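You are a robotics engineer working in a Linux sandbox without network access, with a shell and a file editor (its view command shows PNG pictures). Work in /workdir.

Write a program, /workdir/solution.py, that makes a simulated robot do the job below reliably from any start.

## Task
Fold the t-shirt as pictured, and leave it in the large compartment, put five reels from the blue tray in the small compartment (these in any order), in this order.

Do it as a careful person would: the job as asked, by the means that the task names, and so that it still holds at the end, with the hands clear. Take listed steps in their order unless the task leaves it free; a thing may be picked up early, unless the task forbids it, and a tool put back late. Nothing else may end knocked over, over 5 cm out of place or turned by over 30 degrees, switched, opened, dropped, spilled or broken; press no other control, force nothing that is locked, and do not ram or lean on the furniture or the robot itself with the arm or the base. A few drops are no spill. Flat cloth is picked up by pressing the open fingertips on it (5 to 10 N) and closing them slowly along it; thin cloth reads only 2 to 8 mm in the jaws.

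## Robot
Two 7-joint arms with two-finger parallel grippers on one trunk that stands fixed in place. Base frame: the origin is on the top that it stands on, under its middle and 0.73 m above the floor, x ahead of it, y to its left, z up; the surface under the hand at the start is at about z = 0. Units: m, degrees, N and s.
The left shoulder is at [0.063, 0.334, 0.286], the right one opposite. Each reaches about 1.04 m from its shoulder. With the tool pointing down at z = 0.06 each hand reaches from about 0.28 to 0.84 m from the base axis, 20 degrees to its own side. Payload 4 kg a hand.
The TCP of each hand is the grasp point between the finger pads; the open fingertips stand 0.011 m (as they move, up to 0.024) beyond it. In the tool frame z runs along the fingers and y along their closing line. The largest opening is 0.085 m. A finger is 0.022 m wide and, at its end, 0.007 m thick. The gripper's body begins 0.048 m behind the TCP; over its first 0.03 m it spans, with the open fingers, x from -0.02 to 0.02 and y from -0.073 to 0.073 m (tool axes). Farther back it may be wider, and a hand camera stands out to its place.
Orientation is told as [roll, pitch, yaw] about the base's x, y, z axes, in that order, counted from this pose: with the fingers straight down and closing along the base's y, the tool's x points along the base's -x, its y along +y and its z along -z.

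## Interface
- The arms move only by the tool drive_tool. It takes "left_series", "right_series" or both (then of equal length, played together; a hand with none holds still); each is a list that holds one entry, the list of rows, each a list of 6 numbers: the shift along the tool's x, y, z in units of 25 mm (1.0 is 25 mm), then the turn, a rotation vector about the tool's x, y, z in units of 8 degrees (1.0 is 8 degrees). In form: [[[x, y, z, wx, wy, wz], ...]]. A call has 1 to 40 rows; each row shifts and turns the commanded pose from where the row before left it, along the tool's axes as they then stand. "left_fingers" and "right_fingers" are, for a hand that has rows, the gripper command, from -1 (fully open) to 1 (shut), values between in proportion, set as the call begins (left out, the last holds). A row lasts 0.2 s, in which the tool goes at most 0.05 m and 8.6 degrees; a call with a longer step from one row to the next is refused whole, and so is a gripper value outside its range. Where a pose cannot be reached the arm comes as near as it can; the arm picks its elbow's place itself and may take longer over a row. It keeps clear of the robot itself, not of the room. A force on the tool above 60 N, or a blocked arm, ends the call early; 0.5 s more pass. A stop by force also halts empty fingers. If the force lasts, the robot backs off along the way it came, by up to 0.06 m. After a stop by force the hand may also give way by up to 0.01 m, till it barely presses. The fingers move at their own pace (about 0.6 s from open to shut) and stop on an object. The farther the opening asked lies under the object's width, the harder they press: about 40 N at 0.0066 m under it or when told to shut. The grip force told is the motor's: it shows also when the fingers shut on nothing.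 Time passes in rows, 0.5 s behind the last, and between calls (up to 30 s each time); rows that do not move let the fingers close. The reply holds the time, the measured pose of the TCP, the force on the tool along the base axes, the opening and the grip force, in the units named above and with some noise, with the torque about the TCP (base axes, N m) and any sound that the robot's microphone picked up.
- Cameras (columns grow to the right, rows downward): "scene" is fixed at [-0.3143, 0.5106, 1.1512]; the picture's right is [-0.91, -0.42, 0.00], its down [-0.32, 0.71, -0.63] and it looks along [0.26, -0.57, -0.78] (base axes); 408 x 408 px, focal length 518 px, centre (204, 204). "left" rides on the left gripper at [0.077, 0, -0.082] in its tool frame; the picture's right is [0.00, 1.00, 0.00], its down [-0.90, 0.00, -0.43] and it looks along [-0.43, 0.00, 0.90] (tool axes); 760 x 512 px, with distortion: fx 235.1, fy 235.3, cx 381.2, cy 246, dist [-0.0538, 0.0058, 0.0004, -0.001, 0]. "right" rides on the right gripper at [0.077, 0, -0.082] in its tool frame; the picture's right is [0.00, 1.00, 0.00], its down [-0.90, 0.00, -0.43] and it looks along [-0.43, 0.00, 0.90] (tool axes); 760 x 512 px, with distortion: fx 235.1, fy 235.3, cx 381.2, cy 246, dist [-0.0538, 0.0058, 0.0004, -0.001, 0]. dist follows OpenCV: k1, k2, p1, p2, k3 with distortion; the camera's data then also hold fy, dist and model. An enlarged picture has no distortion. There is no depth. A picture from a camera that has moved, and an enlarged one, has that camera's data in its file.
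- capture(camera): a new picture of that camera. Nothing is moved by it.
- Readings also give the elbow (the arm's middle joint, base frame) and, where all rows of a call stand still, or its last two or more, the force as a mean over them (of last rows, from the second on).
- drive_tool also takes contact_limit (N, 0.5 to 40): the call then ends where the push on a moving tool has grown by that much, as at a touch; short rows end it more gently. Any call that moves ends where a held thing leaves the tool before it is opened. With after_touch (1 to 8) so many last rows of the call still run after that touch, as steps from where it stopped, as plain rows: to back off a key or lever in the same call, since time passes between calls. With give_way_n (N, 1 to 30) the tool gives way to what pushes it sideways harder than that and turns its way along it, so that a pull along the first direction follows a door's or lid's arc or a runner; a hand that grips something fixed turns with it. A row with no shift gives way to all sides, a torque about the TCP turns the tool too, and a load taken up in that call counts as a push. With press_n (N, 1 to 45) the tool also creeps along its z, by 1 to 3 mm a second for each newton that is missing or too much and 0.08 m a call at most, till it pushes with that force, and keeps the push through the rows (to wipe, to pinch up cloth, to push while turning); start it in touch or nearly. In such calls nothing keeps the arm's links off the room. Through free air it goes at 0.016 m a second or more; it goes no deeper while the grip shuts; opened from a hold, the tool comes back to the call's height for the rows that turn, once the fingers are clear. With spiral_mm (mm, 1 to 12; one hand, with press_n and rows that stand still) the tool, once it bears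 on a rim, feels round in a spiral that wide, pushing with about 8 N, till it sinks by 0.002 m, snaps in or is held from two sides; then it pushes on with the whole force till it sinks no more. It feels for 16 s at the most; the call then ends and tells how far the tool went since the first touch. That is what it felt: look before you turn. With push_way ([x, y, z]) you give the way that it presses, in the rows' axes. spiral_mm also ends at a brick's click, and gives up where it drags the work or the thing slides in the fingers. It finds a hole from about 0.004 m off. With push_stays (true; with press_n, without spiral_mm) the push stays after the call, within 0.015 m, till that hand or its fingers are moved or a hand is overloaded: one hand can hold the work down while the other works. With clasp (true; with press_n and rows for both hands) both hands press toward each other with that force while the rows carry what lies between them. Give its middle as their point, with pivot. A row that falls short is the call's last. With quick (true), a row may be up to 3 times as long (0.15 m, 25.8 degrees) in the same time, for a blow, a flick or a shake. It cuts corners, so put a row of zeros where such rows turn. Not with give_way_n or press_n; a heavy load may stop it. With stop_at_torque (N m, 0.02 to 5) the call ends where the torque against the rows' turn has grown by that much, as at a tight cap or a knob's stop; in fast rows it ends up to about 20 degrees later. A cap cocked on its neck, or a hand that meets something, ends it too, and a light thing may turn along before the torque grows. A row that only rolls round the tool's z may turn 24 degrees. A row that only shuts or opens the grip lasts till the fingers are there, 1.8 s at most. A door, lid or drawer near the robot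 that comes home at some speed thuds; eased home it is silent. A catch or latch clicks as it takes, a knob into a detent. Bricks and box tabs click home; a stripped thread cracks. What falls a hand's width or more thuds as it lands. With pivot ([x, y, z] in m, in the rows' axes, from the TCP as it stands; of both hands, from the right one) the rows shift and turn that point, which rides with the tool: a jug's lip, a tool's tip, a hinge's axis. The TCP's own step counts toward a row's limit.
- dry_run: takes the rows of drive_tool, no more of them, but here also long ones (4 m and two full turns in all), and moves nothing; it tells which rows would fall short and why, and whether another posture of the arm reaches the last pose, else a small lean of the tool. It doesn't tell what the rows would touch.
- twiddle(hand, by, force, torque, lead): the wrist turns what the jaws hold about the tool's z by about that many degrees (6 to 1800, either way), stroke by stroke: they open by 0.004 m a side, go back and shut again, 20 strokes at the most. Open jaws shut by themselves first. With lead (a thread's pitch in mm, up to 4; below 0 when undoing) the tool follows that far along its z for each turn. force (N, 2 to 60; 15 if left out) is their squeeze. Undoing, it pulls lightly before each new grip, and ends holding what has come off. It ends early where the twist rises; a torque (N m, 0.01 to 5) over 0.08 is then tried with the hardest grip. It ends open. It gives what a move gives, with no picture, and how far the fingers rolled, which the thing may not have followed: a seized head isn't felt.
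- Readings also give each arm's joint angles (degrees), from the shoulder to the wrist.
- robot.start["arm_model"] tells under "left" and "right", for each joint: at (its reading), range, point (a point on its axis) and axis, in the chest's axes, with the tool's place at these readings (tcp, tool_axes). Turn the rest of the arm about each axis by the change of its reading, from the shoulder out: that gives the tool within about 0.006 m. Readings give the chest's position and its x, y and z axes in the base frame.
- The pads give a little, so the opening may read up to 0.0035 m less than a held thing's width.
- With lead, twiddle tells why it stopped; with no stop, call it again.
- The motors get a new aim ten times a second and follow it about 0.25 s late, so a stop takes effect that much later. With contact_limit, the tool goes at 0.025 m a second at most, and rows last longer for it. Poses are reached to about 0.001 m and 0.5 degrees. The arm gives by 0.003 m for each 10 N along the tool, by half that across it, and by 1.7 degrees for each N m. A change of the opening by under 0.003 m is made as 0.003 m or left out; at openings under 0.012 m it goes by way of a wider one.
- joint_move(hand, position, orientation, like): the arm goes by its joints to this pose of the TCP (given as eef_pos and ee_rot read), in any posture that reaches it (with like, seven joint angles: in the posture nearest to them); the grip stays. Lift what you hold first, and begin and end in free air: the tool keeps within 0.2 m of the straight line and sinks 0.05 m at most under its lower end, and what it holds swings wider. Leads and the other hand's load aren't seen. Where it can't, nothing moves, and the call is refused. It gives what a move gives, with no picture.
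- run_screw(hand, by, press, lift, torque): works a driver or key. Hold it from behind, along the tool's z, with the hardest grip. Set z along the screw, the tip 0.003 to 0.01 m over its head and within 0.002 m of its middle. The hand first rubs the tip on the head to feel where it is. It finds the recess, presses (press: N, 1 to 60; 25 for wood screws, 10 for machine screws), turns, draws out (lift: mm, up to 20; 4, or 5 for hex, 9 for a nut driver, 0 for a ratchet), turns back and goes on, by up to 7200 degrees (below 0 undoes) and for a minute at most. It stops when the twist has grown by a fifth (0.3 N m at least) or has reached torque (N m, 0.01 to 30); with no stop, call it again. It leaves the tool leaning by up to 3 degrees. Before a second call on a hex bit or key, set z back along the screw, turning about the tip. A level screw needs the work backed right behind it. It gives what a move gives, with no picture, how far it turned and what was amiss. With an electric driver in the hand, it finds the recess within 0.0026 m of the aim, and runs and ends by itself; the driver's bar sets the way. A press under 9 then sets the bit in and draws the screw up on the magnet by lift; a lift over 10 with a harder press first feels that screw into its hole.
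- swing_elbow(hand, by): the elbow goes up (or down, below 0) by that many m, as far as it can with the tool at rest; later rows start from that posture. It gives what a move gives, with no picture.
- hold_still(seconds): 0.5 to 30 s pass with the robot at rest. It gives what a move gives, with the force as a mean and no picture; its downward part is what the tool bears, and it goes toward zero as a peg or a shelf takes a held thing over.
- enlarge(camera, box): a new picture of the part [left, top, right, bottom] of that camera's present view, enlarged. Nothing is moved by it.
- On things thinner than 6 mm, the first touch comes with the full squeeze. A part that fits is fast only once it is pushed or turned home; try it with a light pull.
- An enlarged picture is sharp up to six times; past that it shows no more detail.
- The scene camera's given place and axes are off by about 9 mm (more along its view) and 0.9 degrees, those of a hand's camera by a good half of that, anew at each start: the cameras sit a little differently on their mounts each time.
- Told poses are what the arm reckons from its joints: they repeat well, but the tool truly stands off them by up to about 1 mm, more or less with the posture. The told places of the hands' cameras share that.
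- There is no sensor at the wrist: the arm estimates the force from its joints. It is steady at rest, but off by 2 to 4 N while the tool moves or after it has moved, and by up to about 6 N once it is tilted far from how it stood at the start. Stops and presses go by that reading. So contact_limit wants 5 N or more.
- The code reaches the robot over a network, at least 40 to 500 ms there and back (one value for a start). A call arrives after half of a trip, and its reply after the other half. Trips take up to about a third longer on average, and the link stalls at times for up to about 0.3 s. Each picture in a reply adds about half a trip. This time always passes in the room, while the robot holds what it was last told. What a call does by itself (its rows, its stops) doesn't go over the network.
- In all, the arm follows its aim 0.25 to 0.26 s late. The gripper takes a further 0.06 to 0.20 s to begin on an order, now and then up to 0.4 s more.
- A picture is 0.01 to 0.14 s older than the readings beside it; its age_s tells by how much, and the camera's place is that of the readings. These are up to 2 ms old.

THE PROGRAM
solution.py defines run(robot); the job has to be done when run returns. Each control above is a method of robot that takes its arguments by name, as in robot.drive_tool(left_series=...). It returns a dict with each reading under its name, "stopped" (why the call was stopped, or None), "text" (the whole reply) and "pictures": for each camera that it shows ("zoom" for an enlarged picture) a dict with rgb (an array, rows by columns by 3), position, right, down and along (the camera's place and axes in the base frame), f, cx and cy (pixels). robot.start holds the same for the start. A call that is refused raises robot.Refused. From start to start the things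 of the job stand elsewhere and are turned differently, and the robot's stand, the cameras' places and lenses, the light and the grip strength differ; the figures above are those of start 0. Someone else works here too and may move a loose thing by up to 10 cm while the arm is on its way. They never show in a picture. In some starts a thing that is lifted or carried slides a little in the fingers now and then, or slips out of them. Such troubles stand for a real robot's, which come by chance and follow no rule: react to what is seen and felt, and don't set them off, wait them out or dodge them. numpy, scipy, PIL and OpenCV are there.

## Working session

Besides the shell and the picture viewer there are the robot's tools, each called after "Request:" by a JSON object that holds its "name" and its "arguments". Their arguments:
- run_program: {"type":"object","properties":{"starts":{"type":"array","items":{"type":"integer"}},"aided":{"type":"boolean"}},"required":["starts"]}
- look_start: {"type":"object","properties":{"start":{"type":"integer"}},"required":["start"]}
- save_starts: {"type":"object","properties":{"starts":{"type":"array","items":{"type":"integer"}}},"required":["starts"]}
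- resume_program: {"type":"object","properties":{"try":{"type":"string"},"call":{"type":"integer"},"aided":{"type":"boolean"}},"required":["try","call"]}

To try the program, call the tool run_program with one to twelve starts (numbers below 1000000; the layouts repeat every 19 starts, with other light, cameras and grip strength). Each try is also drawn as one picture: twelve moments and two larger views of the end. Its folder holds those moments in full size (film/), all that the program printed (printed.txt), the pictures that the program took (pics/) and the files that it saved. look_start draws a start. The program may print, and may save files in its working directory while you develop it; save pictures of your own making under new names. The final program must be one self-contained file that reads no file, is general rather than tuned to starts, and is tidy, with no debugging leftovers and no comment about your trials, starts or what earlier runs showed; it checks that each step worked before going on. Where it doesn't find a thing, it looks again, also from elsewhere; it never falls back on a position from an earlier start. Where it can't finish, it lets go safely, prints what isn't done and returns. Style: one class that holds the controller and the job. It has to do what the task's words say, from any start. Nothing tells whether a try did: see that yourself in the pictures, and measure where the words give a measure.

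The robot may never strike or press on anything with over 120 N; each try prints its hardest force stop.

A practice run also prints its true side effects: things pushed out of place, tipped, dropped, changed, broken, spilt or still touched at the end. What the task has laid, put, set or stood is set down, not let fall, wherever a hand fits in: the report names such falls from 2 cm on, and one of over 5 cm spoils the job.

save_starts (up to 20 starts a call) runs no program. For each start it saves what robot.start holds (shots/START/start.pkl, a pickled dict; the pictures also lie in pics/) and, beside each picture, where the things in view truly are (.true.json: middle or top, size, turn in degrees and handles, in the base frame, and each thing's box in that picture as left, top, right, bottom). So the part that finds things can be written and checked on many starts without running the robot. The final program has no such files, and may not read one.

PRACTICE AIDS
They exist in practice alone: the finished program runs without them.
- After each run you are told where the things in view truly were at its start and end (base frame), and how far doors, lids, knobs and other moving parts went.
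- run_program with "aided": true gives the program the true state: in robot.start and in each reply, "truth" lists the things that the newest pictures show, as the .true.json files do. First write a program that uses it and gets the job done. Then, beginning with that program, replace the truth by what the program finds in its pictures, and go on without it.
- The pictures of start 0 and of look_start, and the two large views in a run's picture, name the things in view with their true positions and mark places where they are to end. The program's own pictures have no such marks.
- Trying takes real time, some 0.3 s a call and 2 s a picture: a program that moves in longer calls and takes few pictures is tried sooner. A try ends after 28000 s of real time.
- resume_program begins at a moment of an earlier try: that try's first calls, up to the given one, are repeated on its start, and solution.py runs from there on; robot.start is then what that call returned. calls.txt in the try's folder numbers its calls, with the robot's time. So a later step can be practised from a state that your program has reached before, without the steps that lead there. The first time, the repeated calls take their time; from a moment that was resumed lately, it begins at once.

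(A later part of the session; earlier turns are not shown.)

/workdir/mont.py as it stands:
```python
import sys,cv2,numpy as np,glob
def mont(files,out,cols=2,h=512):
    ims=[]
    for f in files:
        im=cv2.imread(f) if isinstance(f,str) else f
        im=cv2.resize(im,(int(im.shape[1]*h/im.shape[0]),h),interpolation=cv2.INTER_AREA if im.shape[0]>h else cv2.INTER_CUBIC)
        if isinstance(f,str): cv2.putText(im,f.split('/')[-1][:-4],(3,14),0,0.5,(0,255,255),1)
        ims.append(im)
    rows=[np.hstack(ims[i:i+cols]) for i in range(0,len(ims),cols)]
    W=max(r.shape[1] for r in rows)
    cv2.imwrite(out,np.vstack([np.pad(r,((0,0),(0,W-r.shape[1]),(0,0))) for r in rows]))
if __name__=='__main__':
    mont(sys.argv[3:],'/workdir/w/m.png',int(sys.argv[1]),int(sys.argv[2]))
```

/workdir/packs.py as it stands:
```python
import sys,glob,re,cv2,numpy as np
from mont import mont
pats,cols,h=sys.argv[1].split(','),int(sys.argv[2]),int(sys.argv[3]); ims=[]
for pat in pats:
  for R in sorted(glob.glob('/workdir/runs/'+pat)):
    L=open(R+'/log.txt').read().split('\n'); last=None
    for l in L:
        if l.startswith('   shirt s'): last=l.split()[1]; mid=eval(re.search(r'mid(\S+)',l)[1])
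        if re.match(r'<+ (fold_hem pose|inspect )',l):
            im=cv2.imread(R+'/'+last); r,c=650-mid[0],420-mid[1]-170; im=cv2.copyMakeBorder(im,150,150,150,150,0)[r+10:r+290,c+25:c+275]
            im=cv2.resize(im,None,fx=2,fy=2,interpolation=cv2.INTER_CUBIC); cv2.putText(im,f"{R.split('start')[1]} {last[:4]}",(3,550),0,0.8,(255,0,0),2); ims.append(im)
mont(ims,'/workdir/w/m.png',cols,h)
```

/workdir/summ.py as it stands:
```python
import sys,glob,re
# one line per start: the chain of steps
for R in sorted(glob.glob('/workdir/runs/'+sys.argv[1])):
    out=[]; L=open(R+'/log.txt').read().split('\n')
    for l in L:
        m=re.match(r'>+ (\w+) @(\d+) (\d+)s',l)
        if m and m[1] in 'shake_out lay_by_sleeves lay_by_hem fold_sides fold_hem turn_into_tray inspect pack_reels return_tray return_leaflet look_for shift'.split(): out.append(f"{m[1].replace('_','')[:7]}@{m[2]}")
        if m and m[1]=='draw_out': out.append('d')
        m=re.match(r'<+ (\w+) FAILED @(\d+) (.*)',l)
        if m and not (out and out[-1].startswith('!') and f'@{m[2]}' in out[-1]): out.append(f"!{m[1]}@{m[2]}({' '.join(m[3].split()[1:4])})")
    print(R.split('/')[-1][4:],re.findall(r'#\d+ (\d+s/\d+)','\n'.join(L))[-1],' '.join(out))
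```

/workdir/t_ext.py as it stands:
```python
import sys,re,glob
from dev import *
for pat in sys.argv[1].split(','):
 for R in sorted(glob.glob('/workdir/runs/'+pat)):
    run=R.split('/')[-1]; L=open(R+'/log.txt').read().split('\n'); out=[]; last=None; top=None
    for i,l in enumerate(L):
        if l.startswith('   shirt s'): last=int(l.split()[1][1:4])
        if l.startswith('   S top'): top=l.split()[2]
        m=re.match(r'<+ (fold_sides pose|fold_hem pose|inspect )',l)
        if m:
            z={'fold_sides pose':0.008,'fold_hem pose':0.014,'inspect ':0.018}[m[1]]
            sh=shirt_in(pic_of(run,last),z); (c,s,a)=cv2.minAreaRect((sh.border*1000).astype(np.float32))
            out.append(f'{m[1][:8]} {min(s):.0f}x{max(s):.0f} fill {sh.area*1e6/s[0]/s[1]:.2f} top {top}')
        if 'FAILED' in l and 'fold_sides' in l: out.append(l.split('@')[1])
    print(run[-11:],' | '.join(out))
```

Request:
{"name": "run_program", "arguments": {"starts": [67,68,69,70,71,72,73,74,75,76,77,78], "aided": true}}

```text
start 67: the program ran to its end; ended at 941 s after 367 calls; force stops 0; side effects: none; picture: runs/028_start67/film.png
truly, at the start (base frame, m): pink t-shirt middle [0.186, -0.169, 0.032], its own corners (two of the hem, then the upper outer ends) [[0.265, -0.164, 0.001], [0.193, -0.174, 0.001], [0.137, -0.071, 0.001], [0.241, -0.246, 0.001]], the middle of its top edge [0.102, -0.147, 0.005], 20% lying open; reel middle [0.287, 0.09, 0.015], turned -140.0 degrees; small compartment top [0.021, -0.592, 0.004], turned -92.0 degrees; reel middle [0.166, 0.159, 0.015], turned 120.0 degrees; reel middle [0.289, 0.164, 0.015], turned -165.0 degrees; reel middle [0.227, 0.124, 0.015], turned 170.0 degrees; reel middle [0.229, 0.199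, 0.015], turned 145.0 degrees; folding leaflet middle [0.506, -0.204, 0.133], turned -85.0 degrees; blue tray middle [0.243, 0.153, 0.005], turned -120.0 degrees
truly, at the end (base frame, m): large compartment top [0.197, -0.597, 0.004], turned -92.0 degrees; pink t-shirt middle [0.349, -0.048, 0.012], its own corners (two of the hem, then the upper outer ends) [[0.111, -0.033, 0.008], [0.326, 0.066, 0.001], [0.515, 0.031, 0.001], [0.379, -0.269, 0.011]], the middle of its top edge [0.391, -0.022, 0.003], 50% lying open; reel middle [0.287, 0.09, 0.015], turned -140.0 degrees; small compartment top [0.021, -0.592, 0.004], turned -92.0 degrees; reel middle [0.166, 0.159, 0.015], turned 120.0 degrees; reel middle [0.289, 0.164, 0.015], turned -165.0 degrees; reel middle [0.227, 0.124, 0.015], turned 170.0 degrees; reel middle [0.229, 0.199, 0.015], turned 145.0 degrees; blue tray middle [0.243, 0.153, 0.005], turned -120.0 degrees; folding leaflet middle [0.506, -0.205, 0.133], turned -85.0 degrees; kit tray middle [0.158, -0.596, 0.011], turned -92.0 degrees
Trying again: the shirt in the tray is not neat: something sticks out
Not done: folding the shirt into the large compartment (the shirt would not lie flat).
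The job is not finished.
Not done: putting the leaflet back (the leaflet is not where it was seen).

start 68: the program ran to its end; ended at 1077 s after 462 calls; force stops 0; side effects: none; picture: runs/028_start68/film.png
truly, at the start (base frame, m): large compartment top [0.249, -0.59, 0.004], turned -80.0 degrees; pink t-shirt middle [0.186, -0.169, 0.032], its own corners (two of the hem, then the upper outer ends) [[0.265, -0.164, 0.001], [0.193, -0.174, 0.001], [0.137, -0.071, 0.001], [0.241, -0.246, 0.001]], the middle of its top edge [0.102, -0.147, 0.005], 20% lying open; reel middle [0.188, 0.127, 0.015], turned -117.0 degrees; reel middle [0.051, 0.144, 0.015], turned 143.0 degrees; reel middle [0.094, 0.205, 0.015], turned 168.0 degrees; reel middle [0.12, 0.135, 0.015], turned -167.0 degrees; reel middle [0.162, 0.196, 0.015], turned -142.0 degrees; folding leaflet middle [0.488, -0.152, 0.133], turned -83.0 degrees; kit tray middle [0.211, -0.596, 0.011], turned -80.0 degrees
truly, at the end (base frame, m): large compartment top [0.249, -0.588, 0.004], turned -81.0 degrees; pink t-shirt middle [0.262, -0.59, 0.019], its own corners (two of the hem, then the upper outer ends) [[0.172, -0.623, 0.019], [0.174, -0.53, 0.01], [0.246, -0.621, 0.02], [0.234, -0.558, 0.02]], the middle of its top edge [0.159, -0.618, 0.008], 27% lying open; reel middle [0.06, -0.532, 0.015], turned 157.0 degrees; small compartment top [0.075, -0.616, 0.004], turned -81.0 degrees; reel middle [0.068, -0.574, 0.015], turned -154.0 degrees; reel middle [0.075, -0.617, 0.015], turned -97.0 degrees; reel middle [0.082, -0.657, 0.015], turned -159.0 degrees; reel middle [0.091, -0.696, 0.015], turned -109.0 degrees; kit tray middle [0.21, -0.594, 0.011], turned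 -81.0 degrees; folding leaflet middle [0.487, -0.157, 0.133], turned -85.0 degrees
Trying again: the shirt in the tray is not neat: something sticks out
Not done: the shirt is in the tray, but it is not true to size.

start 69: the program ran to its end; ended at 1160 s after 519 calls; force stops 0; side effects: none; picture: runs/028_start69/film.png
truly, at the start (base frame, m): large compartment top [0.224, -0.607, 0.004], turned -97.0 degrees; pink t-shirt middle [0.186, -0.169, 0.032], its own corners (two of the hem, then the upper outer ends) [[0.265, -0.164, 0.001], [0.193, -0.174, 0.001], [0.137, -0.071, 0.001], [0.241, -0.246, 0.001]], the middle of its top edge [0.102, -0.147, 0.005], 20% lying open; reel middle [0.283, 0.111, 0.015], turned -122.0 degrees; small compartment top [0.05, -0.585, 0.004], turned -97.0 degrees; reel middle [0.195, 0.197, 0.015], turned 163.0 degrees; reel middle [0.263, 0.183, 0.015], turned -147.0 degrees; reel middle [0.215, 0.126, 0.015], turned -172.0 degrees; reel middle [0.147, 0.14, 0.015], turned 138.0 degrees; folding leaflet middle [0.502, -0.223, 0.133], turned -85.0 degrees; kit tray middle [0.186, -0.602, 0.011], turned -97.0 degrees
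truly, at the end (base frame, m): large compartment top [0.224, -0.608, 0.004], turned -97.0 degrees; pink t-shirt middle [0.223, -0.612, 0.019], its own corners (two of the hem, then the upper outer ends) [[0.122, -0.655, 0.012], [0.145, -0.533, 0.014], [0.212, -0.608, 0.008], [0.223, -0.599, 0.016]], the middle of its top edge [0.117, -0.609, 0.008], 26% lying open; reel middle [0.06, -0.501, 0.015], turned 117.0 degrees; small compartment top [0.049, -0.586, 0.004], turned -97.0 degrees; reel middle [0.053, -0.543, 0.015], turned 132.0 degrees; reel middle [0.049, -0.585, 0.015], turned -154.0 degrees; reel middle [0.043, -0.628, 0.015], turned -178.0 degrees; reel middle [0.039, -0.669, 0.015], turned -130.0 degrees; blue tray middle [0.222, 0.158, 0.005], turned -102.0 degrees; folding leaflet middle [0.503, -0.225, 0.133], turned -86.0 degrees; kit tray middle [0.185, -0.603, 0.011], turned -97.0 degrees
Trying again: the shirt in the tray is not neat: something sticks out
Not done: the shirt is in the tray, but something sticks out.

start 70: the program ran to its end; ended at 571 s after 288 calls; force stops 0; side effects: none; picture: runs/028_start70/film.png
truly, at the start (base frame, m): large compartment top [0.255, -0.601, 0.004], turned -100.0 degrees; pink t-shirt middle [0.186, -0.169, 0.032], its own corners (two of the hem, then the upper outer ends) [[0.265, -0.164, 0.001], [0.193, -0.174, 0.001], [0.137, -0.071, 0.001], [0.241, -0.246, 0.001]], the middle of its top edge [0.102, -0.147, 0.005], 20% lying open; reel middle [0.184, 0.201, 0.015], turned -141.0 degrees; reel middle [0.211, 0.132, 0.015], turned -116.0 degrees; reel middle [0.073, 0.146, 0.015], turned 144.0 degrees; reel middle [0.142, 0.139, 0.015], turned -166.0 degrees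; reel middle [0.115, 0.208, 0.015], turned 169.0 degrees; folding leaflet middle [0.507, -0.192, 0.133], turned -98.0 degrees; kit tray middle [0.216, -0.594, 0.011], turned -100.0 degrees
truly, at the end (base frame, m): large compartment top [0.253, -0.599, 0.004], turned -99.0 degrees; pink t-shirt middle [0.264, -0.601, 0.019], its own corners (two of the hem, then the upper outer ends) [[0.161, -0.629, 0.009], [0.2, -0.527, 0.014], [0.228, -0.643, 0.02], [0.246, -0.547, 0.025]], the middle of its top edge [0.154, -0.592, 0.007], 26% lying open; reel middle [0.092, -0.486, 0.015], turned 149.0 degrees; small compartment top [0.08, -0.571, 0.004], turned -99.0 degrees; reel middle [0.085, -0.529, 0.015], turned -171.0 degrees; reel middle [0.078, -0.569, 0.015], turned 94.0 degrees; reel middle [0.072, -0.613, 0.015], turned 175.0 degrees; reel middle [0.068, -0.653, 0.015], turned -162.0 degrees; kit tray middle [0.215, -0.593, 0.011], turned -99.0 degrees; folding leaflet middle [0.508, -0.182, 0.133], turned -92.0 degrees; blue tray middle [0.146, 0.172, 0.005], turned -96.0 degrees
truly, parts that move: door lever turns from 0 (shut) to 40 (open) degrees: -0 at the start, -0 to -0 on the way, -0 at the end

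start 71: the program ran to its end; ended at 680 s after 326 calls; force stops 0; side effects: none; picture: runs/028_start71/film.png
truly, at the start (base frame, m): large compartment top [0.227, -0.608, 0.004], turned -94.0 degrees; pink t-shirt middle [0.192, -0.151, 0.032], its own corners (two of the hem, then the upper outer ends) [[0.113, -0.155, 0.001], [0.185, -0.146, 0.001], [0.241, -0.249, 0.001], [0.137, -0.074, 0.001]], the middle of its top edge [0.276, -0.173, 0.005], 21% lying open; reel middle [0.205, 0.114, 0.015], turned -108.0 degrees; small compartment top [0.052, -0.597, 0.004], turned -94.0 degrees; reel middle [0.099, 0.177, 0.015], turned 177.0 degrees; reel middle [0.168, 0.179, 0.015], turned -133.0 degrees; reel middle [0.136, 0.112, 0.015], turned -158.0 degrees; reel middle [0.066, 0.109, 0.015], turned 152.0 degrees; folding leaflet middle [0.469, -0.243, 0.133], turned -88.0 degrees; kit tray middle [0.188, -0.606, 0.011], turned -94.0 degrees
truly, at the end (base frame, m): large compartment top [0.228, -0.607, 0.004], turned -94.0 degrees; pink t-shirt middle [0.227, -0.609, 0.018], its own corners (two of the hem, then the upper outer ends) [[0.133, -0.668, 0.013], [0.146, -0.558, 0.01], [0.192, -0.651, 0.019], [0.165, -0.604, 0.019]], the middle of its top edge [0.117, -0.619, 0.008], 26% lying open; reel middle [0.057, -0.51, 0.015], turned 153.0 degrees; small compartment top [0.052, -0.595, 0.004], turned -94.0 degrees; reel middle [0.054, -0.551, 0.015], turned -148.0 degrees; reel middle [0.052, -0.595, 0.015], turned -122.0 degrees; reel middle [0.049, -0.637, 0.015], turned -162.0 degrees; reel middle [0.046, -0.677, 0.015], turned -109.0 degrees; folding leaflet middle [0.47, -0.243, 0.133], turned -88.0 degrees; kit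 tray middle [0.189, -0.604, 0.011], turned -94.0 degrees

start 72: the program ran to its end; ended at 636 s after 278 calls; force stops 0; side effects: none; picture: runs/028_start72/film.png
truly, at the start (base frame, m): large compartment top [0.186, -0.601, 0.004], turned -89.0 degrees; pink t-shirt middle [0.186, -0.169, 0.032], its own corners (two of the hem, then the upper outer ends) [[0.265, -0.164, 0.001], [0.193, -0.174, 0.001], [0.137, -0.071, 0.001], [0.241, -0.246, 0.001]], the middle of its top edge [0.102, -0.147, 0.005], 20% lying open; reel middle [0.12, 0.141, 0.015], turned 151.0 degrees; small compartment top [0.01, -0.603, 0.004], turned -89.0 degrees; reel middle [0.259, 0.144, 0.015], turned -109.0 degrees; reel middle [0.223, 0.209, 0.015], turned -134.0 degrees; reel middle [0.154, 0.208, 0.015], turned 176.0 degrees; reel middle [0.19, 0.143, 0.015], turned -159.0 degrees; folding leaflet middle [0.509, -0.278, 0.133], turned -85.0 degrees
truly, at the end (base frame, m): large compartment top [0.187, -0.6, 0.004], turned -89.0 degrees; pink t-shirt middle [0.192, -0.603, 0.018], its own corners (two of the hem, then the upper outer ends) [[0.099, -0.641, 0.011], [0.102, -0.559, 0.009], [0.171, -0.661, 0.019], [0.178, -0.563, 0.019]], the middle of its top edge [0.08, -0.61, 0.009], 26% lying open; reel middle [0.008, -0.517, 0.015], turned 147.0 degrees; small compartment top [0.011, -0.602, 0.004], turned -89.0 degrees; reel middle [0.009, -0.558, 0.015], turned 146.0 degrees; reel middle [0.011, -0.601, 0.015], turned -163.0 degrees; reel middle [0.01, -0.646, 0.015], turned -167.0 degrees; reel middle [0.01, -0.683, 0.015], turned -108.0 degrees; folding leaflet middle [0.507, -0.28, 0.133], turned -86.0 degrees; blue tray middle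 [0.189, 0.176, 0.005], turned -89.0 degrees; kit tray middle [0.148, -0.601, 0.011], turned -89.0 degrees

start 73: the program ran to its end; ended at 1083 s after 508 calls; force stops 0; side effects: none; picture: runs/028_start73/film.png
truly, at the start (base frame, m): large compartment top [0.199, -0.579, 0.004], turned -86.0 degrees; pink t-shirt middle [0.192, -0.151, 0.032], its own corners (two of the hem, then the upper outer ends) [[0.113, -0.155, 0.001], [0.185, -0.146, 0.001], [0.241, -0.249, 0.001], [0.137, -0.074, 0.001]], the middle of its top edge [0.276, -0.173, 0.005], 21% lying open; reel middle [0.072, 0.128, 0.015], turned 148.0 degrees; small compartment top [0.024, -0.592, 0.004], turned -86.0 degrees; reel middle [0.109, 0.193, 0.015], turned 173.0 degrees; reel middle [0.141, 0.126, 0.015], turned -162.0 degrees; reel middle [0.178, 0.191, 0.015], turned -137.0 degrees; reel middle [0.21, 0.124, 0.015], turned -112.0 degrees; folding leaflet middle [0.506, -0.32, 0.133], turned -102.0 degrees; blue tray middle [0.142, 0.159, 0.005], turned -92.0 degrees
truly, at the end (base frame, m): large compartment top [0.198, -0.578, 0.004], turned -86.0 degrees; pink t-shirt middle [0.195, -0.581, 0.018], its own corners (two of the hem, then the upper outer ends) [[0.112, -0.635, 0.008], [0.111, -0.516, 0.013], [0.16, -0.635, 0.016], [0.149, -0.545, 0.022]], the middle of its top edge [0.088, -0.606, 0.007], 27% lying open; reel middle [0.016, -0.505, 0.015], turned 168.0 degrees; small compartment top [0.022, -0.589, 0.004], turned -86.0 degrees; reel middle [0.019, -0.548, 0.015], turned -161.0 degrees; reel middle [0.021, -0.589, 0.015], turned -98.0 degrees; reel middle [0.024, -0.63, 0.015], turned -159.0 degrees; reel middle [0.027, -0.669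, 0.015], turned -109.0 degrees; folding leaflet middle [0.51, -0.302, 0.133], turned -91.0 degrees; kit tray middle [0.159, -0.58, 0.011], turned -86.0 degrees; blue tray middle [0.142, 0.159, 0.005], turned -92.0 degrees
Trying again: the shirt in the tray is not neat: something sticks out
Not done: the shirt is in the tray, but it is not true to size.

start 74: the program ran to its end; ended at 1098 s after 499 calls; force stops 0; side effects: none; picture: runs/028_start74/film.png
truly, at the start (base frame, m): large compartment top [0.261, -0.566, 0.004], turned -82.0 degrees; pink t-shirt middle [0.192, -0.151, 0.032], its own corners (two of the hem, then the upper outer ends) [[0.113, -0.155, 0.001], [0.185, -0.146, 0.001], [0.241, -0.249, 0.001], [0.137, -0.074, 0.001]], the middle of its top edge [0.276, -0.173, 0.005], 21% lying open; reel middle [0.183, 0.122, 0.015], turned 180.0 degrees; small compartment top [0.087, -0.591, 0.004], turned -82.0 degrees; reel middle [0.238, 0.172, 0.015], turned -155.0 degrees; reel middle [0.118, 0.146, 0.015], turned 130.0 degrees; reel middle [0.173, 0.196, 0.015], turned 155.0 degrees; reel middle [0.248, 0.099, 0.015], turned -130.0 degrees; folding leaflet middle [0.456, -0.146, 0.133], turned -90.0 degrees; blue tray middle [0.194, 0.153, 0.005], turned -110.0 degrees; kit tray middle [0.222, -0.571, 0.011], turned -82.0 degrees
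truly, at the end (base frame, m): large compartment top [0.261, -0.565, 0.004], turned -82.0 degrees; pink t-shirt middle [0.27, -0.563, 0.018], its own corners (two of the hem, then the upper outer ends) [[0.19, -0.613, 0.009], [0.182, -0.51, 0.009], [0.243, -0.61, 0.02], [0.254, -0.547, 0.014]], the middle of its top edge [0.173, -0.562, 0.007], 27% lying open; reel middle [0.075, -0.505, 0.015], turned 154.0 degrees; small compartment top [0.087, -0.589, 0.004], turned -82.0 degrees; reel middle [0.08, -0.545, 0.015], turned 135.0 degrees; reel middle [0.086, -0.588, 0.015], turned -157.0 degrees; reel middle [0.091, -0.631, 0.015], turned -172.0 degrees; reel middle [0.097, -0.669, 0.015], turned -122.0 degrees; kit tray middle [0.223, -0.57, 0.011], turned -82.0 degrees; blue tray middle [0.194, 0.153, 0.005], turned -110.0 degrees
Trying again: the shirt in the tray is not neat: something sticks out
Trying again: the left hand has no hold of the cloth
Trying again: the left hand has no hold of the cloth

start 75: the program ran to its end; ended at 527 s after 278 calls; force stops 0; side effects: none; picture: runs/028_start75/film.png
truly, at the start (base frame, m): large compartment top [0.267, -0.583, 0.004], turned -79.0 degrees; pink t-shirt middle [0.192, -0.151, 0.032], its own corners (two of the hem, then the upper outer ends) [[0.113, -0.155, 0.001], [0.185, -0.146, 0.001], [0.241, -0.249, 0.001], [0.137, -0.074, 0.001]], the middle of its top edge [0.276, -0.173, 0.005], 21% lying open; reel middle [0.222, 0.189, 0.015], turned -126.0 degrees; small compartment top [0.094, -0.617, 0.004], turned -79.0 degrees; reel middle [0.266, 0.129, 0.015], turned -101.0 degrees; reel middle [0.154, 0.179, 0.015], turned -176.0 degrees; reel middle [0.198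, 0.119, 0.015], turned -151.0 degrees; reel middle [0.129, 0.108, 0.015], turned 159.0 degrees; folding leaflet middle [0.496, -0.149, 0.133], turned -105.0 degrees; kit tray middle [0.228, -0.591, 0.011], turned -79.0 degrees
truly, at the end (base frame, m): large compartment top [0.268, -0.583, 0.004], turned -79.0 degrees; pink t-shirt middle [0.276, -0.582, 0.018], its own corners (two of the hem, then the upper outer ends) [[0.191, -0.643, 0.009], [0.176, -0.558, 0.008], [0.267, -0.639, 0.019], [0.24, -0.538, 0.023]], the middle of its top edge [0.168, -0.617, 0.006], 26% lying open; reel middle [0.078, -0.535, 0.015], turned -178.0 degrees; small compartment top [0.096, -0.616, 0.004], turned -79.0 degrees; reel middle [0.086, -0.574, 0.015], turned -136.0 degrees; reel middle [0.095, -0.618, 0.015], turned 170.0 degrees; reel middle [0.103, -0.659, 0.015], turned -140.0 degrees; reel middle [0.11, -0.699, 0.015], turned -90.0 degrees; kit tray middle [0.23, -0.59, 0.011], turned -79.0 degrees; blue tray middle [0.193, 0.151, 0.005], turned -81.0 degrees

start 76: the program ran to its end; ended at 566 s after 287 calls; force stops 0; side effects: none; picture: runs/028_start76/film.png
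truly, at the start (base frame, m): large compartment top [0.187, -0.588, 0.004], turned -92.0 degrees; pink t-shirt middle [0.192, -0.151, 0.032], its own corners (two of the hem, then the upper outer ends) [[0.113, -0.155, 0.001], [0.185, -0.146, 0.001], [0.241, -0.249, 0.001], [0.137, -0.074, 0.001]], the middle of its top edge [0.276, -0.173, 0.005], 21% lying open; reel middle [0.089, 0.185, 0.015], turned 173.0 degrees; small compartment top [0.011, -0.583, 0.004], turned -92.0 degrees; reel middle [0.053, 0.12, 0.015], turned 148.0 degrees; reel middle [0.159, 0.183, 0.015], turned -137.0 degrees; reel middle [0.192, 0.116, 0.015], turned -112.0 degrees; reel middle [0.122, 0.118, 0.015], turned -162.0 degrees; folding leaflet middle [0.509, -0.284, 0.133], turned -86.0 degrees; blue tray middle [0.123, 0.151, 0.005], turned -92.0 degrees; kit tray middle [0.148, -0.587, 0.011], turned -92.0 degrees
truly, at the end (base frame, m): large compartment top [0.186, -0.589, 0.004], turned -92.0 degrees; pink t-shirt middle [0.198, -0.589, 0.019], its own corners (two of the hem, then the upper outer ends) [[0.109, -0.609, 0.009], [0.11, -0.533, 0.009], [0.17, -0.641, 0.022], [0.202, -0.563, 0.019]], the middle of its top edge [0.091, -0.575, 0.006], 25% lying open; reel middle [0.013, -0.498, 0.015], turned 151.0 degrees; small compartment top [0.01, -0.583, 0.004], turned -92.0 degrees; reel middle [0.012, -0.54, 0.015], turned -169.0 degrees; reel middle [0.01, -0.584, 0.015], turned -113.0 degrees; reel middle [0.009, -0.627, 0.015], turned -164.0 degrees; reel middle [0.015, -0.664, 0.015], turned -114.0 degrees; folding leaflet middle [0.511, -0.284, 0.133], turned -86.0 degrees; kit tray middle [0.147, -0.587, 0.011], turned -92.0 degrees

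start 77: the program ran to its end; ended at 553 s after 287 calls; force stops 0; side effects: none; picture: runs/028_start77/film.png
truly, at the start (base frame, m): large compartment top [0.274, -0.602, 0.004], turned -100.0 degrees; pink t-shirt middle [0.186, -0.169, 0.032], its own corners (two of the hem, then the upper outer ends) [[0.265, -0.165, 0.001], [0.193, -0.174, 0.001], [0.137, -0.071, 0.001], [0.241, -0.246, 0.001]], the middle of its top edge [0.102, -0.147, 0.005], 20% lying open; reel middle [0.122, 0.089, 0.015], turned 155.0 degrees; small compartment top [0.101, -0.571, 0.004], turned -100.0 degrees; reel middle [0.22, 0.165, 0.015], turned -130.0 degrees; reel middle [0.151, 0.158, 0.015], turned -180.0 degrees; reel middle [0.26, 0.102, 0.015], turned -105.0 degrees; reel middle [0.191, 0.096, 0.015], turned -155.0 degrees; folding leaflet middle [0.467, -0.178, 0.133], turned -90.0 degrees; kit tray middle [0.236, -0.595, 0.011], turned -100.0 degrees
truly, at the end (base frame, m): large compartment top [0.275, -0.602, 0.004], turned -101.0 degrees; pink t-shirt middle [0.282, -0.603, 0.017], its own corners (two of the hem, then the upper outer ends) [[0.185, -0.617, 0.012], [0.199, -0.536, 0.009], [0.258, -0.643, 0.015], [0.259, -0.552, 0.024]], the middle of its top edge [0.181, -0.587, 0.009], 26% lying open; reel middle [0.116, -0.486, 0.015], turned 160.0 degrees; small compartment top [0.102, -0.57, 0.004], turned -101.0 degrees; reel middle [0.109, -0.528, 0.015], turned -151.0 degrees; reel middle [0.101, -0.569, 0.015], turned 143.0 degrees; reel middle [0.094, -0.613, 0.015], turned -165.0 degrees; reel middle [0.087, -0.651, 0.015], turned -114.0 degrees; kit tray middle [0.237, -0.595, 0.011], turned -101.0 degrees; blue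 tray middle [0.188, 0.129, 0.005], turned -85.0 degrees; folding leaflet middle [0.467, -0.177, 0.133], turned -89.0 degrees
truly, parts that move: door lever turns from 0 (shut) to 40 (open) degrees: -0 at the start, -0 to -0 on the way, -0 at the end

start 78: the program ran to its end; ended at 972 s after 451 calls; force stops 0; side effects: none; picture: runs/028_start78/film.png
truly, at the start (base frame, m): large compartment top [0.199, -0.581, 0.004], turned -98.0 degrees; pink t-shirt middle [0.192, -0.151, 0.032], its own corners (two of the hem, then the upper outer ends) [[0.113, -0.155, 0.001], [0.185, -0.146, 0.001], [0.241, -0.249, 0.001], [0.137, -0.074, 0.001]], the middle of its top edge [0.276, -0.173, 0.005], 21% lying open; reel middle [0.212, 0.081, 0.015], turned -163.0 degrees; small compartment top [0.025, -0.557, 0.004], turned -98.0 degrees; reel middle [0.143, 0.084, 0.015], turned 147.0 degrees; reel middle [0.25, 0.145, 0.015], turned -138.0 degrees; reel middle [0.181, 0.148, 0.015], turned 172.0 degrees; reel middle [0.281, 0.077, 0.015], turned -113.0 degrees; folding leaflet middle [0.526, -0.262, 0.133], turned -88.0 degrees; kit tray middle [0.16, -0.576, 0.011], turned -98.0 degrees; blue tray middle [0.214, 0.114, 0.005], turned -93.0 degrees
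truly, at the end (base frame, m): large compartment top [0.199, -0.58, 0.004], turned -98.0 degrees; pink t-shirt middle [0.201, -0.583, 0.019], its own corners (two of the hem, then the upper outer ends) [[0.107, -0.605, 0.01], [0.115, -0.514, 0.01], [0.171, -0.639, 0.013], [0.173, -0.545, 0.031]], the middle of its top edge [0.092, -0.578, 0.006], 27% lying open; reel middle [0.034, -0.472, 0.015], turned 154.0 degrees; small compartment top [0.024, -0.556, 0.004], turned -98.0 degrees; reel middle [0.029, -0.514, 0.015], turned 139.0 degrees; reel middle [0.023, -0.556, 0.015], turned -146.0 degrees; reel middle [0.017, -0.598, 0.015], turned -171.0 degrees; reel middle [0.012, -0.639, 0.015], turned -121.0 degrees; folding leaflet middle [0.526, -0.262, 0.133], turned -87.0 degrees; blue tray middle [0.211, 0.112, 0.005], turned -93.0 degrees; kit tray middle [0.16, -0.575, 0.011], turned -98.0 degrees
truly, parts that move: door lever turns from 0 (shut) to 40 (open) degrees: -0 at the start, -0 to -0 on the way, -0 at the end
Trying again: the sides did not fold straight
```

```bash
cd /workdir; python summ.py '028_*' | cut -c1-400; python t_ext.py '028_*'; python t_rel.py '028_*' | cut -c1-250; python packs.py '028_*' 6 260
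```

```text
start67 940s/5533 shakeou@48 d laybysl@63 laybyhe@73 foldsid@84 foldhem@122 turnint@137 inspect@173 d shakeou@207 d shakeou@223 d laybysl@237 laybyhe@247 shakeou@262 d shakeou@280 d d laybyhe@306 !spread@314(shirt would not) returnt@317 returnl@320 lookfor@343 lookfor@350 lookfor@356 lookfor@362 !slide_leaflet@366(leaflet is not)
start68 1077s/5835 shakeou@47 d laybysl@62 laybyhe@72 foldsid@83 foldhem@121 turnint@136 inspect@172 d shakeou@206 d d shakeou@234 d laybysl@249 laybyhe@259 foldsid@270 foldhem@308 turnint@323 inspect@359 packree@363 returnt@428 returnl@439
start69 1159s/6156 shakeou@48 d laybysl@63 laybyhe@73 foldsid@84 foldhem@122 turnint@137 inspect@173 d shakeou@207 d d laybysl@233 laybyhe@243 shakeou@258 d d shakeou@287 d d laybyhe@313 foldsid@325 foldhem@363 turnint@378 inspect@414 packree@418 returnt@484 returnl@495
start70 571s/2762 shakeou@48 d laybysl@63 laybyhe@73 foldsid@84 foldhem@122 turnint@137 inspect@173 packree@177 returnt@253 returnl@264
start71 680s/3475 shakeou@48 d d laybysl@74 laybyhe@84 shakeou@98 d laybysl@113 laybyhe@123 foldsid@134 foldhem@172 turnint@187 inspect@223 packree@227 returnt@292 returnl@303
start72 636s/2824 shakeou@48 d laybysl@63 laybyhe@73 foldsid@84 foldhem@122 turnint@137 inspect@173 packree@177 returnt@242 returnl@253
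start73 1083s/5927 shakeou@48 d d laybysl@74 laybyhe@84 foldsid@95 foldhem@133 turnint@148 inspect@184 d shakeou@218 d d laybysl@243 laybyhe@253 shakeou@269 d laybysl@283 laybyhe@293 foldsid@304 foldhem@342 turnint@357 inspect@393 packree@397 returnt@473 returnl@484
start74 1098s/5976 shakeou@48 d d laybysl@74 laybyhe@84 foldsid@95 foldhem@133 turnint@148 inspect@184 !pinch@208(left hand has) !pinch@230(left hand has) d shakeou@262 d d laybysl@286 laybyhe@296 foldsid@307 foldhem@345 turnint@359 inspect@395 packree@399 returnt@464 returnl@475
start75 526s/2625 shakeou@48 d d laybyhe@74 foldsid@85 foldhem@123 turnint@138 inspect@174 packree@178 returnt@243 returnl@254
start76 566s/2790 shakeou@47 d d laybysl@73 laybyhe@83 foldsid@94 foldhem@132 turnint@147 inspect@183 packree@187 returnt@253 returnl@264
start77 553s/2554 shakeou@48 d laybysl@63 laybyhe@73 foldsid@84 foldhem@122 turnint@137 inspect@173 packree@177 returnt@253 returnl@264
start78 972s/5950 shakeou@47 d d shakeou@77 d laybysl@91 laybyhe@101 foldsid@112 !fold_sides@150(sides did not) shakeou@157 d d d shakeou@199 d d laybysl@225 laybyhe@235 foldsid@246 foldhem@284 turnint@299 inspect@335 packree@339 returnt@415 returnl@426
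028_start67 fold_sid 173x435 fill 0.94 top 42 | fold_hem 175x213 fill 0.93 top 42 | inspect  190x220 fill 0.85 top 48
028_start68 fold_sid 177x435 fill 0.94 top 43 | fold_hem 176x215 fill 0.94 top 41 | inspect  197x223 fill 0.84 top 45 | fold_sid 180x432 fill 0.92 top 40 | fold_hem 182x209 fill 0.93 top 42 | inspect  199x226 fill 0.88 top 42
028_start69 fold_sid 177x434 fill 0.94 top 51 | fold_hem 176x218 fill 0.93 top 42 | inspect  190x235 fill 0.86 top 45 | fold_sid 174x435 fill 0.93 top 35 | fold_hem 176x218 fill 0.94 top 37 | inspect  196x220 fill 0.87 top 39
028_start70 fold_sid 178x437 fill 0.93 top 31 | fold_hem 180x217 fill 0.90 top 49 | inspect  190x228 fill 0.88 top 43
028_start71 fold_sid 179x434 fill 0.92 top 35 | fold_hem 179x214 fill 0.93 top 38 | inspect  189x227 fill 0.90 top 44
028_start72 fold_sid 175x436 fill 0.95 top 36 | fold_hem 175x212 fill 0.94 top 40 | inspect  185x231 fill 0.88 top 42
028_start73 fold_sid 173x435 fill 0.93 top 35 | fold_hem 173x223 fill 0.91 top 39 | inspect  177x223 fill 0.89 top 48 | fold_sid 178x436 fill 0.94 top 34 | fold_hem 177x216 fill 0.94 top 41 | inspect  201x235 fill 0.84 top 42
028_start74 fold_sid 175x437 fill 0.94 top 50 | fold_hem 177x215 fill 0.93 top 41 | inspect  191x232 fill 0.86 top 43 | fold_sid 179x428 fill 0.94 top 46 | fold_hem 187x211 fill 0.92 top 40 | inspect  197x227 fill 0.89 top 47
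028_start75 fold_sid 180x435 fill 0.94 top 43 | fold_hem 179x212 fill 0.94 top 39 | inspect  188x235 fill 0.86 top 42
028_start76 fold_sid 172x432 fill 0.94 top 49 | fold_hem 171x213 fill 0.93 top 41 | inspect  185x226 fill 0.88 top 45
028_start77 fold_sid 178x436 fill 0.94 top 35 | fold_hem 181x215 fill 0.92 top 41 | inspect  188x223 fill 0.91 top 40
028_start78 150 the sides did not fold straight | fold_sid 176x433 fill 0.95 top 31 | fold_hem 173x211 fill 0.95 top 40 | inspect  195x228 fill 0.86 top 43
028_start67 side1(2.9) 41 side2(2.6,1.9) 44 side1(2.9) 49 side2(1.9,2.6) 42 hem2(1.6,3.5) 42 into1(2.9) 42 into2(6.4,8.0) 48
028_start68 side1(3.2) 35 side2(2.4,3.2) 34 side1(3.2) 35 side2(2.4,2.0) 43 hem2(2.7,3.6) 41 into1(2.7) 41 into2(7.6,7.6) 45 side1(3.2) 28 side2(2.4,3.6) 31 side1(3.6) 32 side2(2.4,2.4) 40 hem2(2.4,3.6) 42 into2(6.8,9.6) 42
028_start69 side1(2.9) 38 side2(1.9,1.9) 41 side1(3.5) 35 side2(1.9,1.9) 51 hem2(2.6,2.9) 42 into2(6.4,7.7) 45 side1(2.9) 29 side2(1.9,2.6) 30 side1(3.2) 35 side2(1.9,1.9) 35 hem2(3.2,2.9) 37 into2(6.4,6.7) 39
028_start70 side1(3.2) 29 side2(2.0,2.5) 28 side1(3.2) 35 side2(2.5,2.0) 31 hem2(2.5,3.2) 49 into2(5.5,8.5) 43
028_start71 side1(3.6) 41 side2(2.1,2.7) 32 side1(3.2) 43 side2(2.3,2.3) 35 hem2(2.3,3.2) 38 into1(2.7) 38 into2(6.3,6.7) 44
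028_start72 side1(3.3) 47 side2(2.4,2.4) 29 side1(3.3) 34 side2(2.1,2.4) 36 hem2(2.4,2.7) 40 into2(7.2,7.2) 42
028_start73 side1(3.5) 44 side2(2.3,2.3) 30 side1(2.3) 49 side2(2.9,2.3) 35 hem2(3.2,3.2) 39 into2(8.1,7.5) 48 side1(3.2) 33 side2(2.3,4.1) 31 side1(3.5) 33 side2(2.0,2.3) 34 hem2(2.3,3.2) 41 into2(6.4,6.4) 42
028_start74 side1(2.4) 31 side2(2.4,2.8) 44 side1(3.2) 42 side2(2.0,2.0) 50 hem2(2.8,3.2) 41 into2(7.6,6.9) 43 side1(3.2) 33 side2(2.4,2.0) 40 side1(3.6) 38 side2(2.8,2.4) 46 hem2(2.4,2.4) 91* into1(2.8) 40 into2(6.9,8.0) 47
028_start75 side1(3.1) 31 side2(2.3,2.3) 30 side1(3.1) 36 side2(2.0,2.3) 43 hem2(3.1,2.7) 39 into1(2.7) 39 into2(5.9,7.4) 41
028_start76 side1(3.6) 40 side2(2.1,2.1) 37 side1(3.6) 36 side2(2.7,2.3) 49 hem2(2.3,3.6) 41 into2(8.0,7.1) 46
028_start77 side1(3.2) 39 side2(2.4,1.9) 32 side1(2.7) 41 side2(1.9,2.4) 35 hem2(2.4,3.2) 41 into2(7.3,6.7) 40
028_start78 side1(3.7) 35 side2(2.8,3.7) 31 side1(3.7) 38 side2(2.3,2.3) 34 side1(3.2) 30 side2(2.3,2.3) 28 side1(3.7) 35 side2(2.1,2.1) 31 hem2(3.2,3.7) 40 into2(8.0,7.6) 43
```

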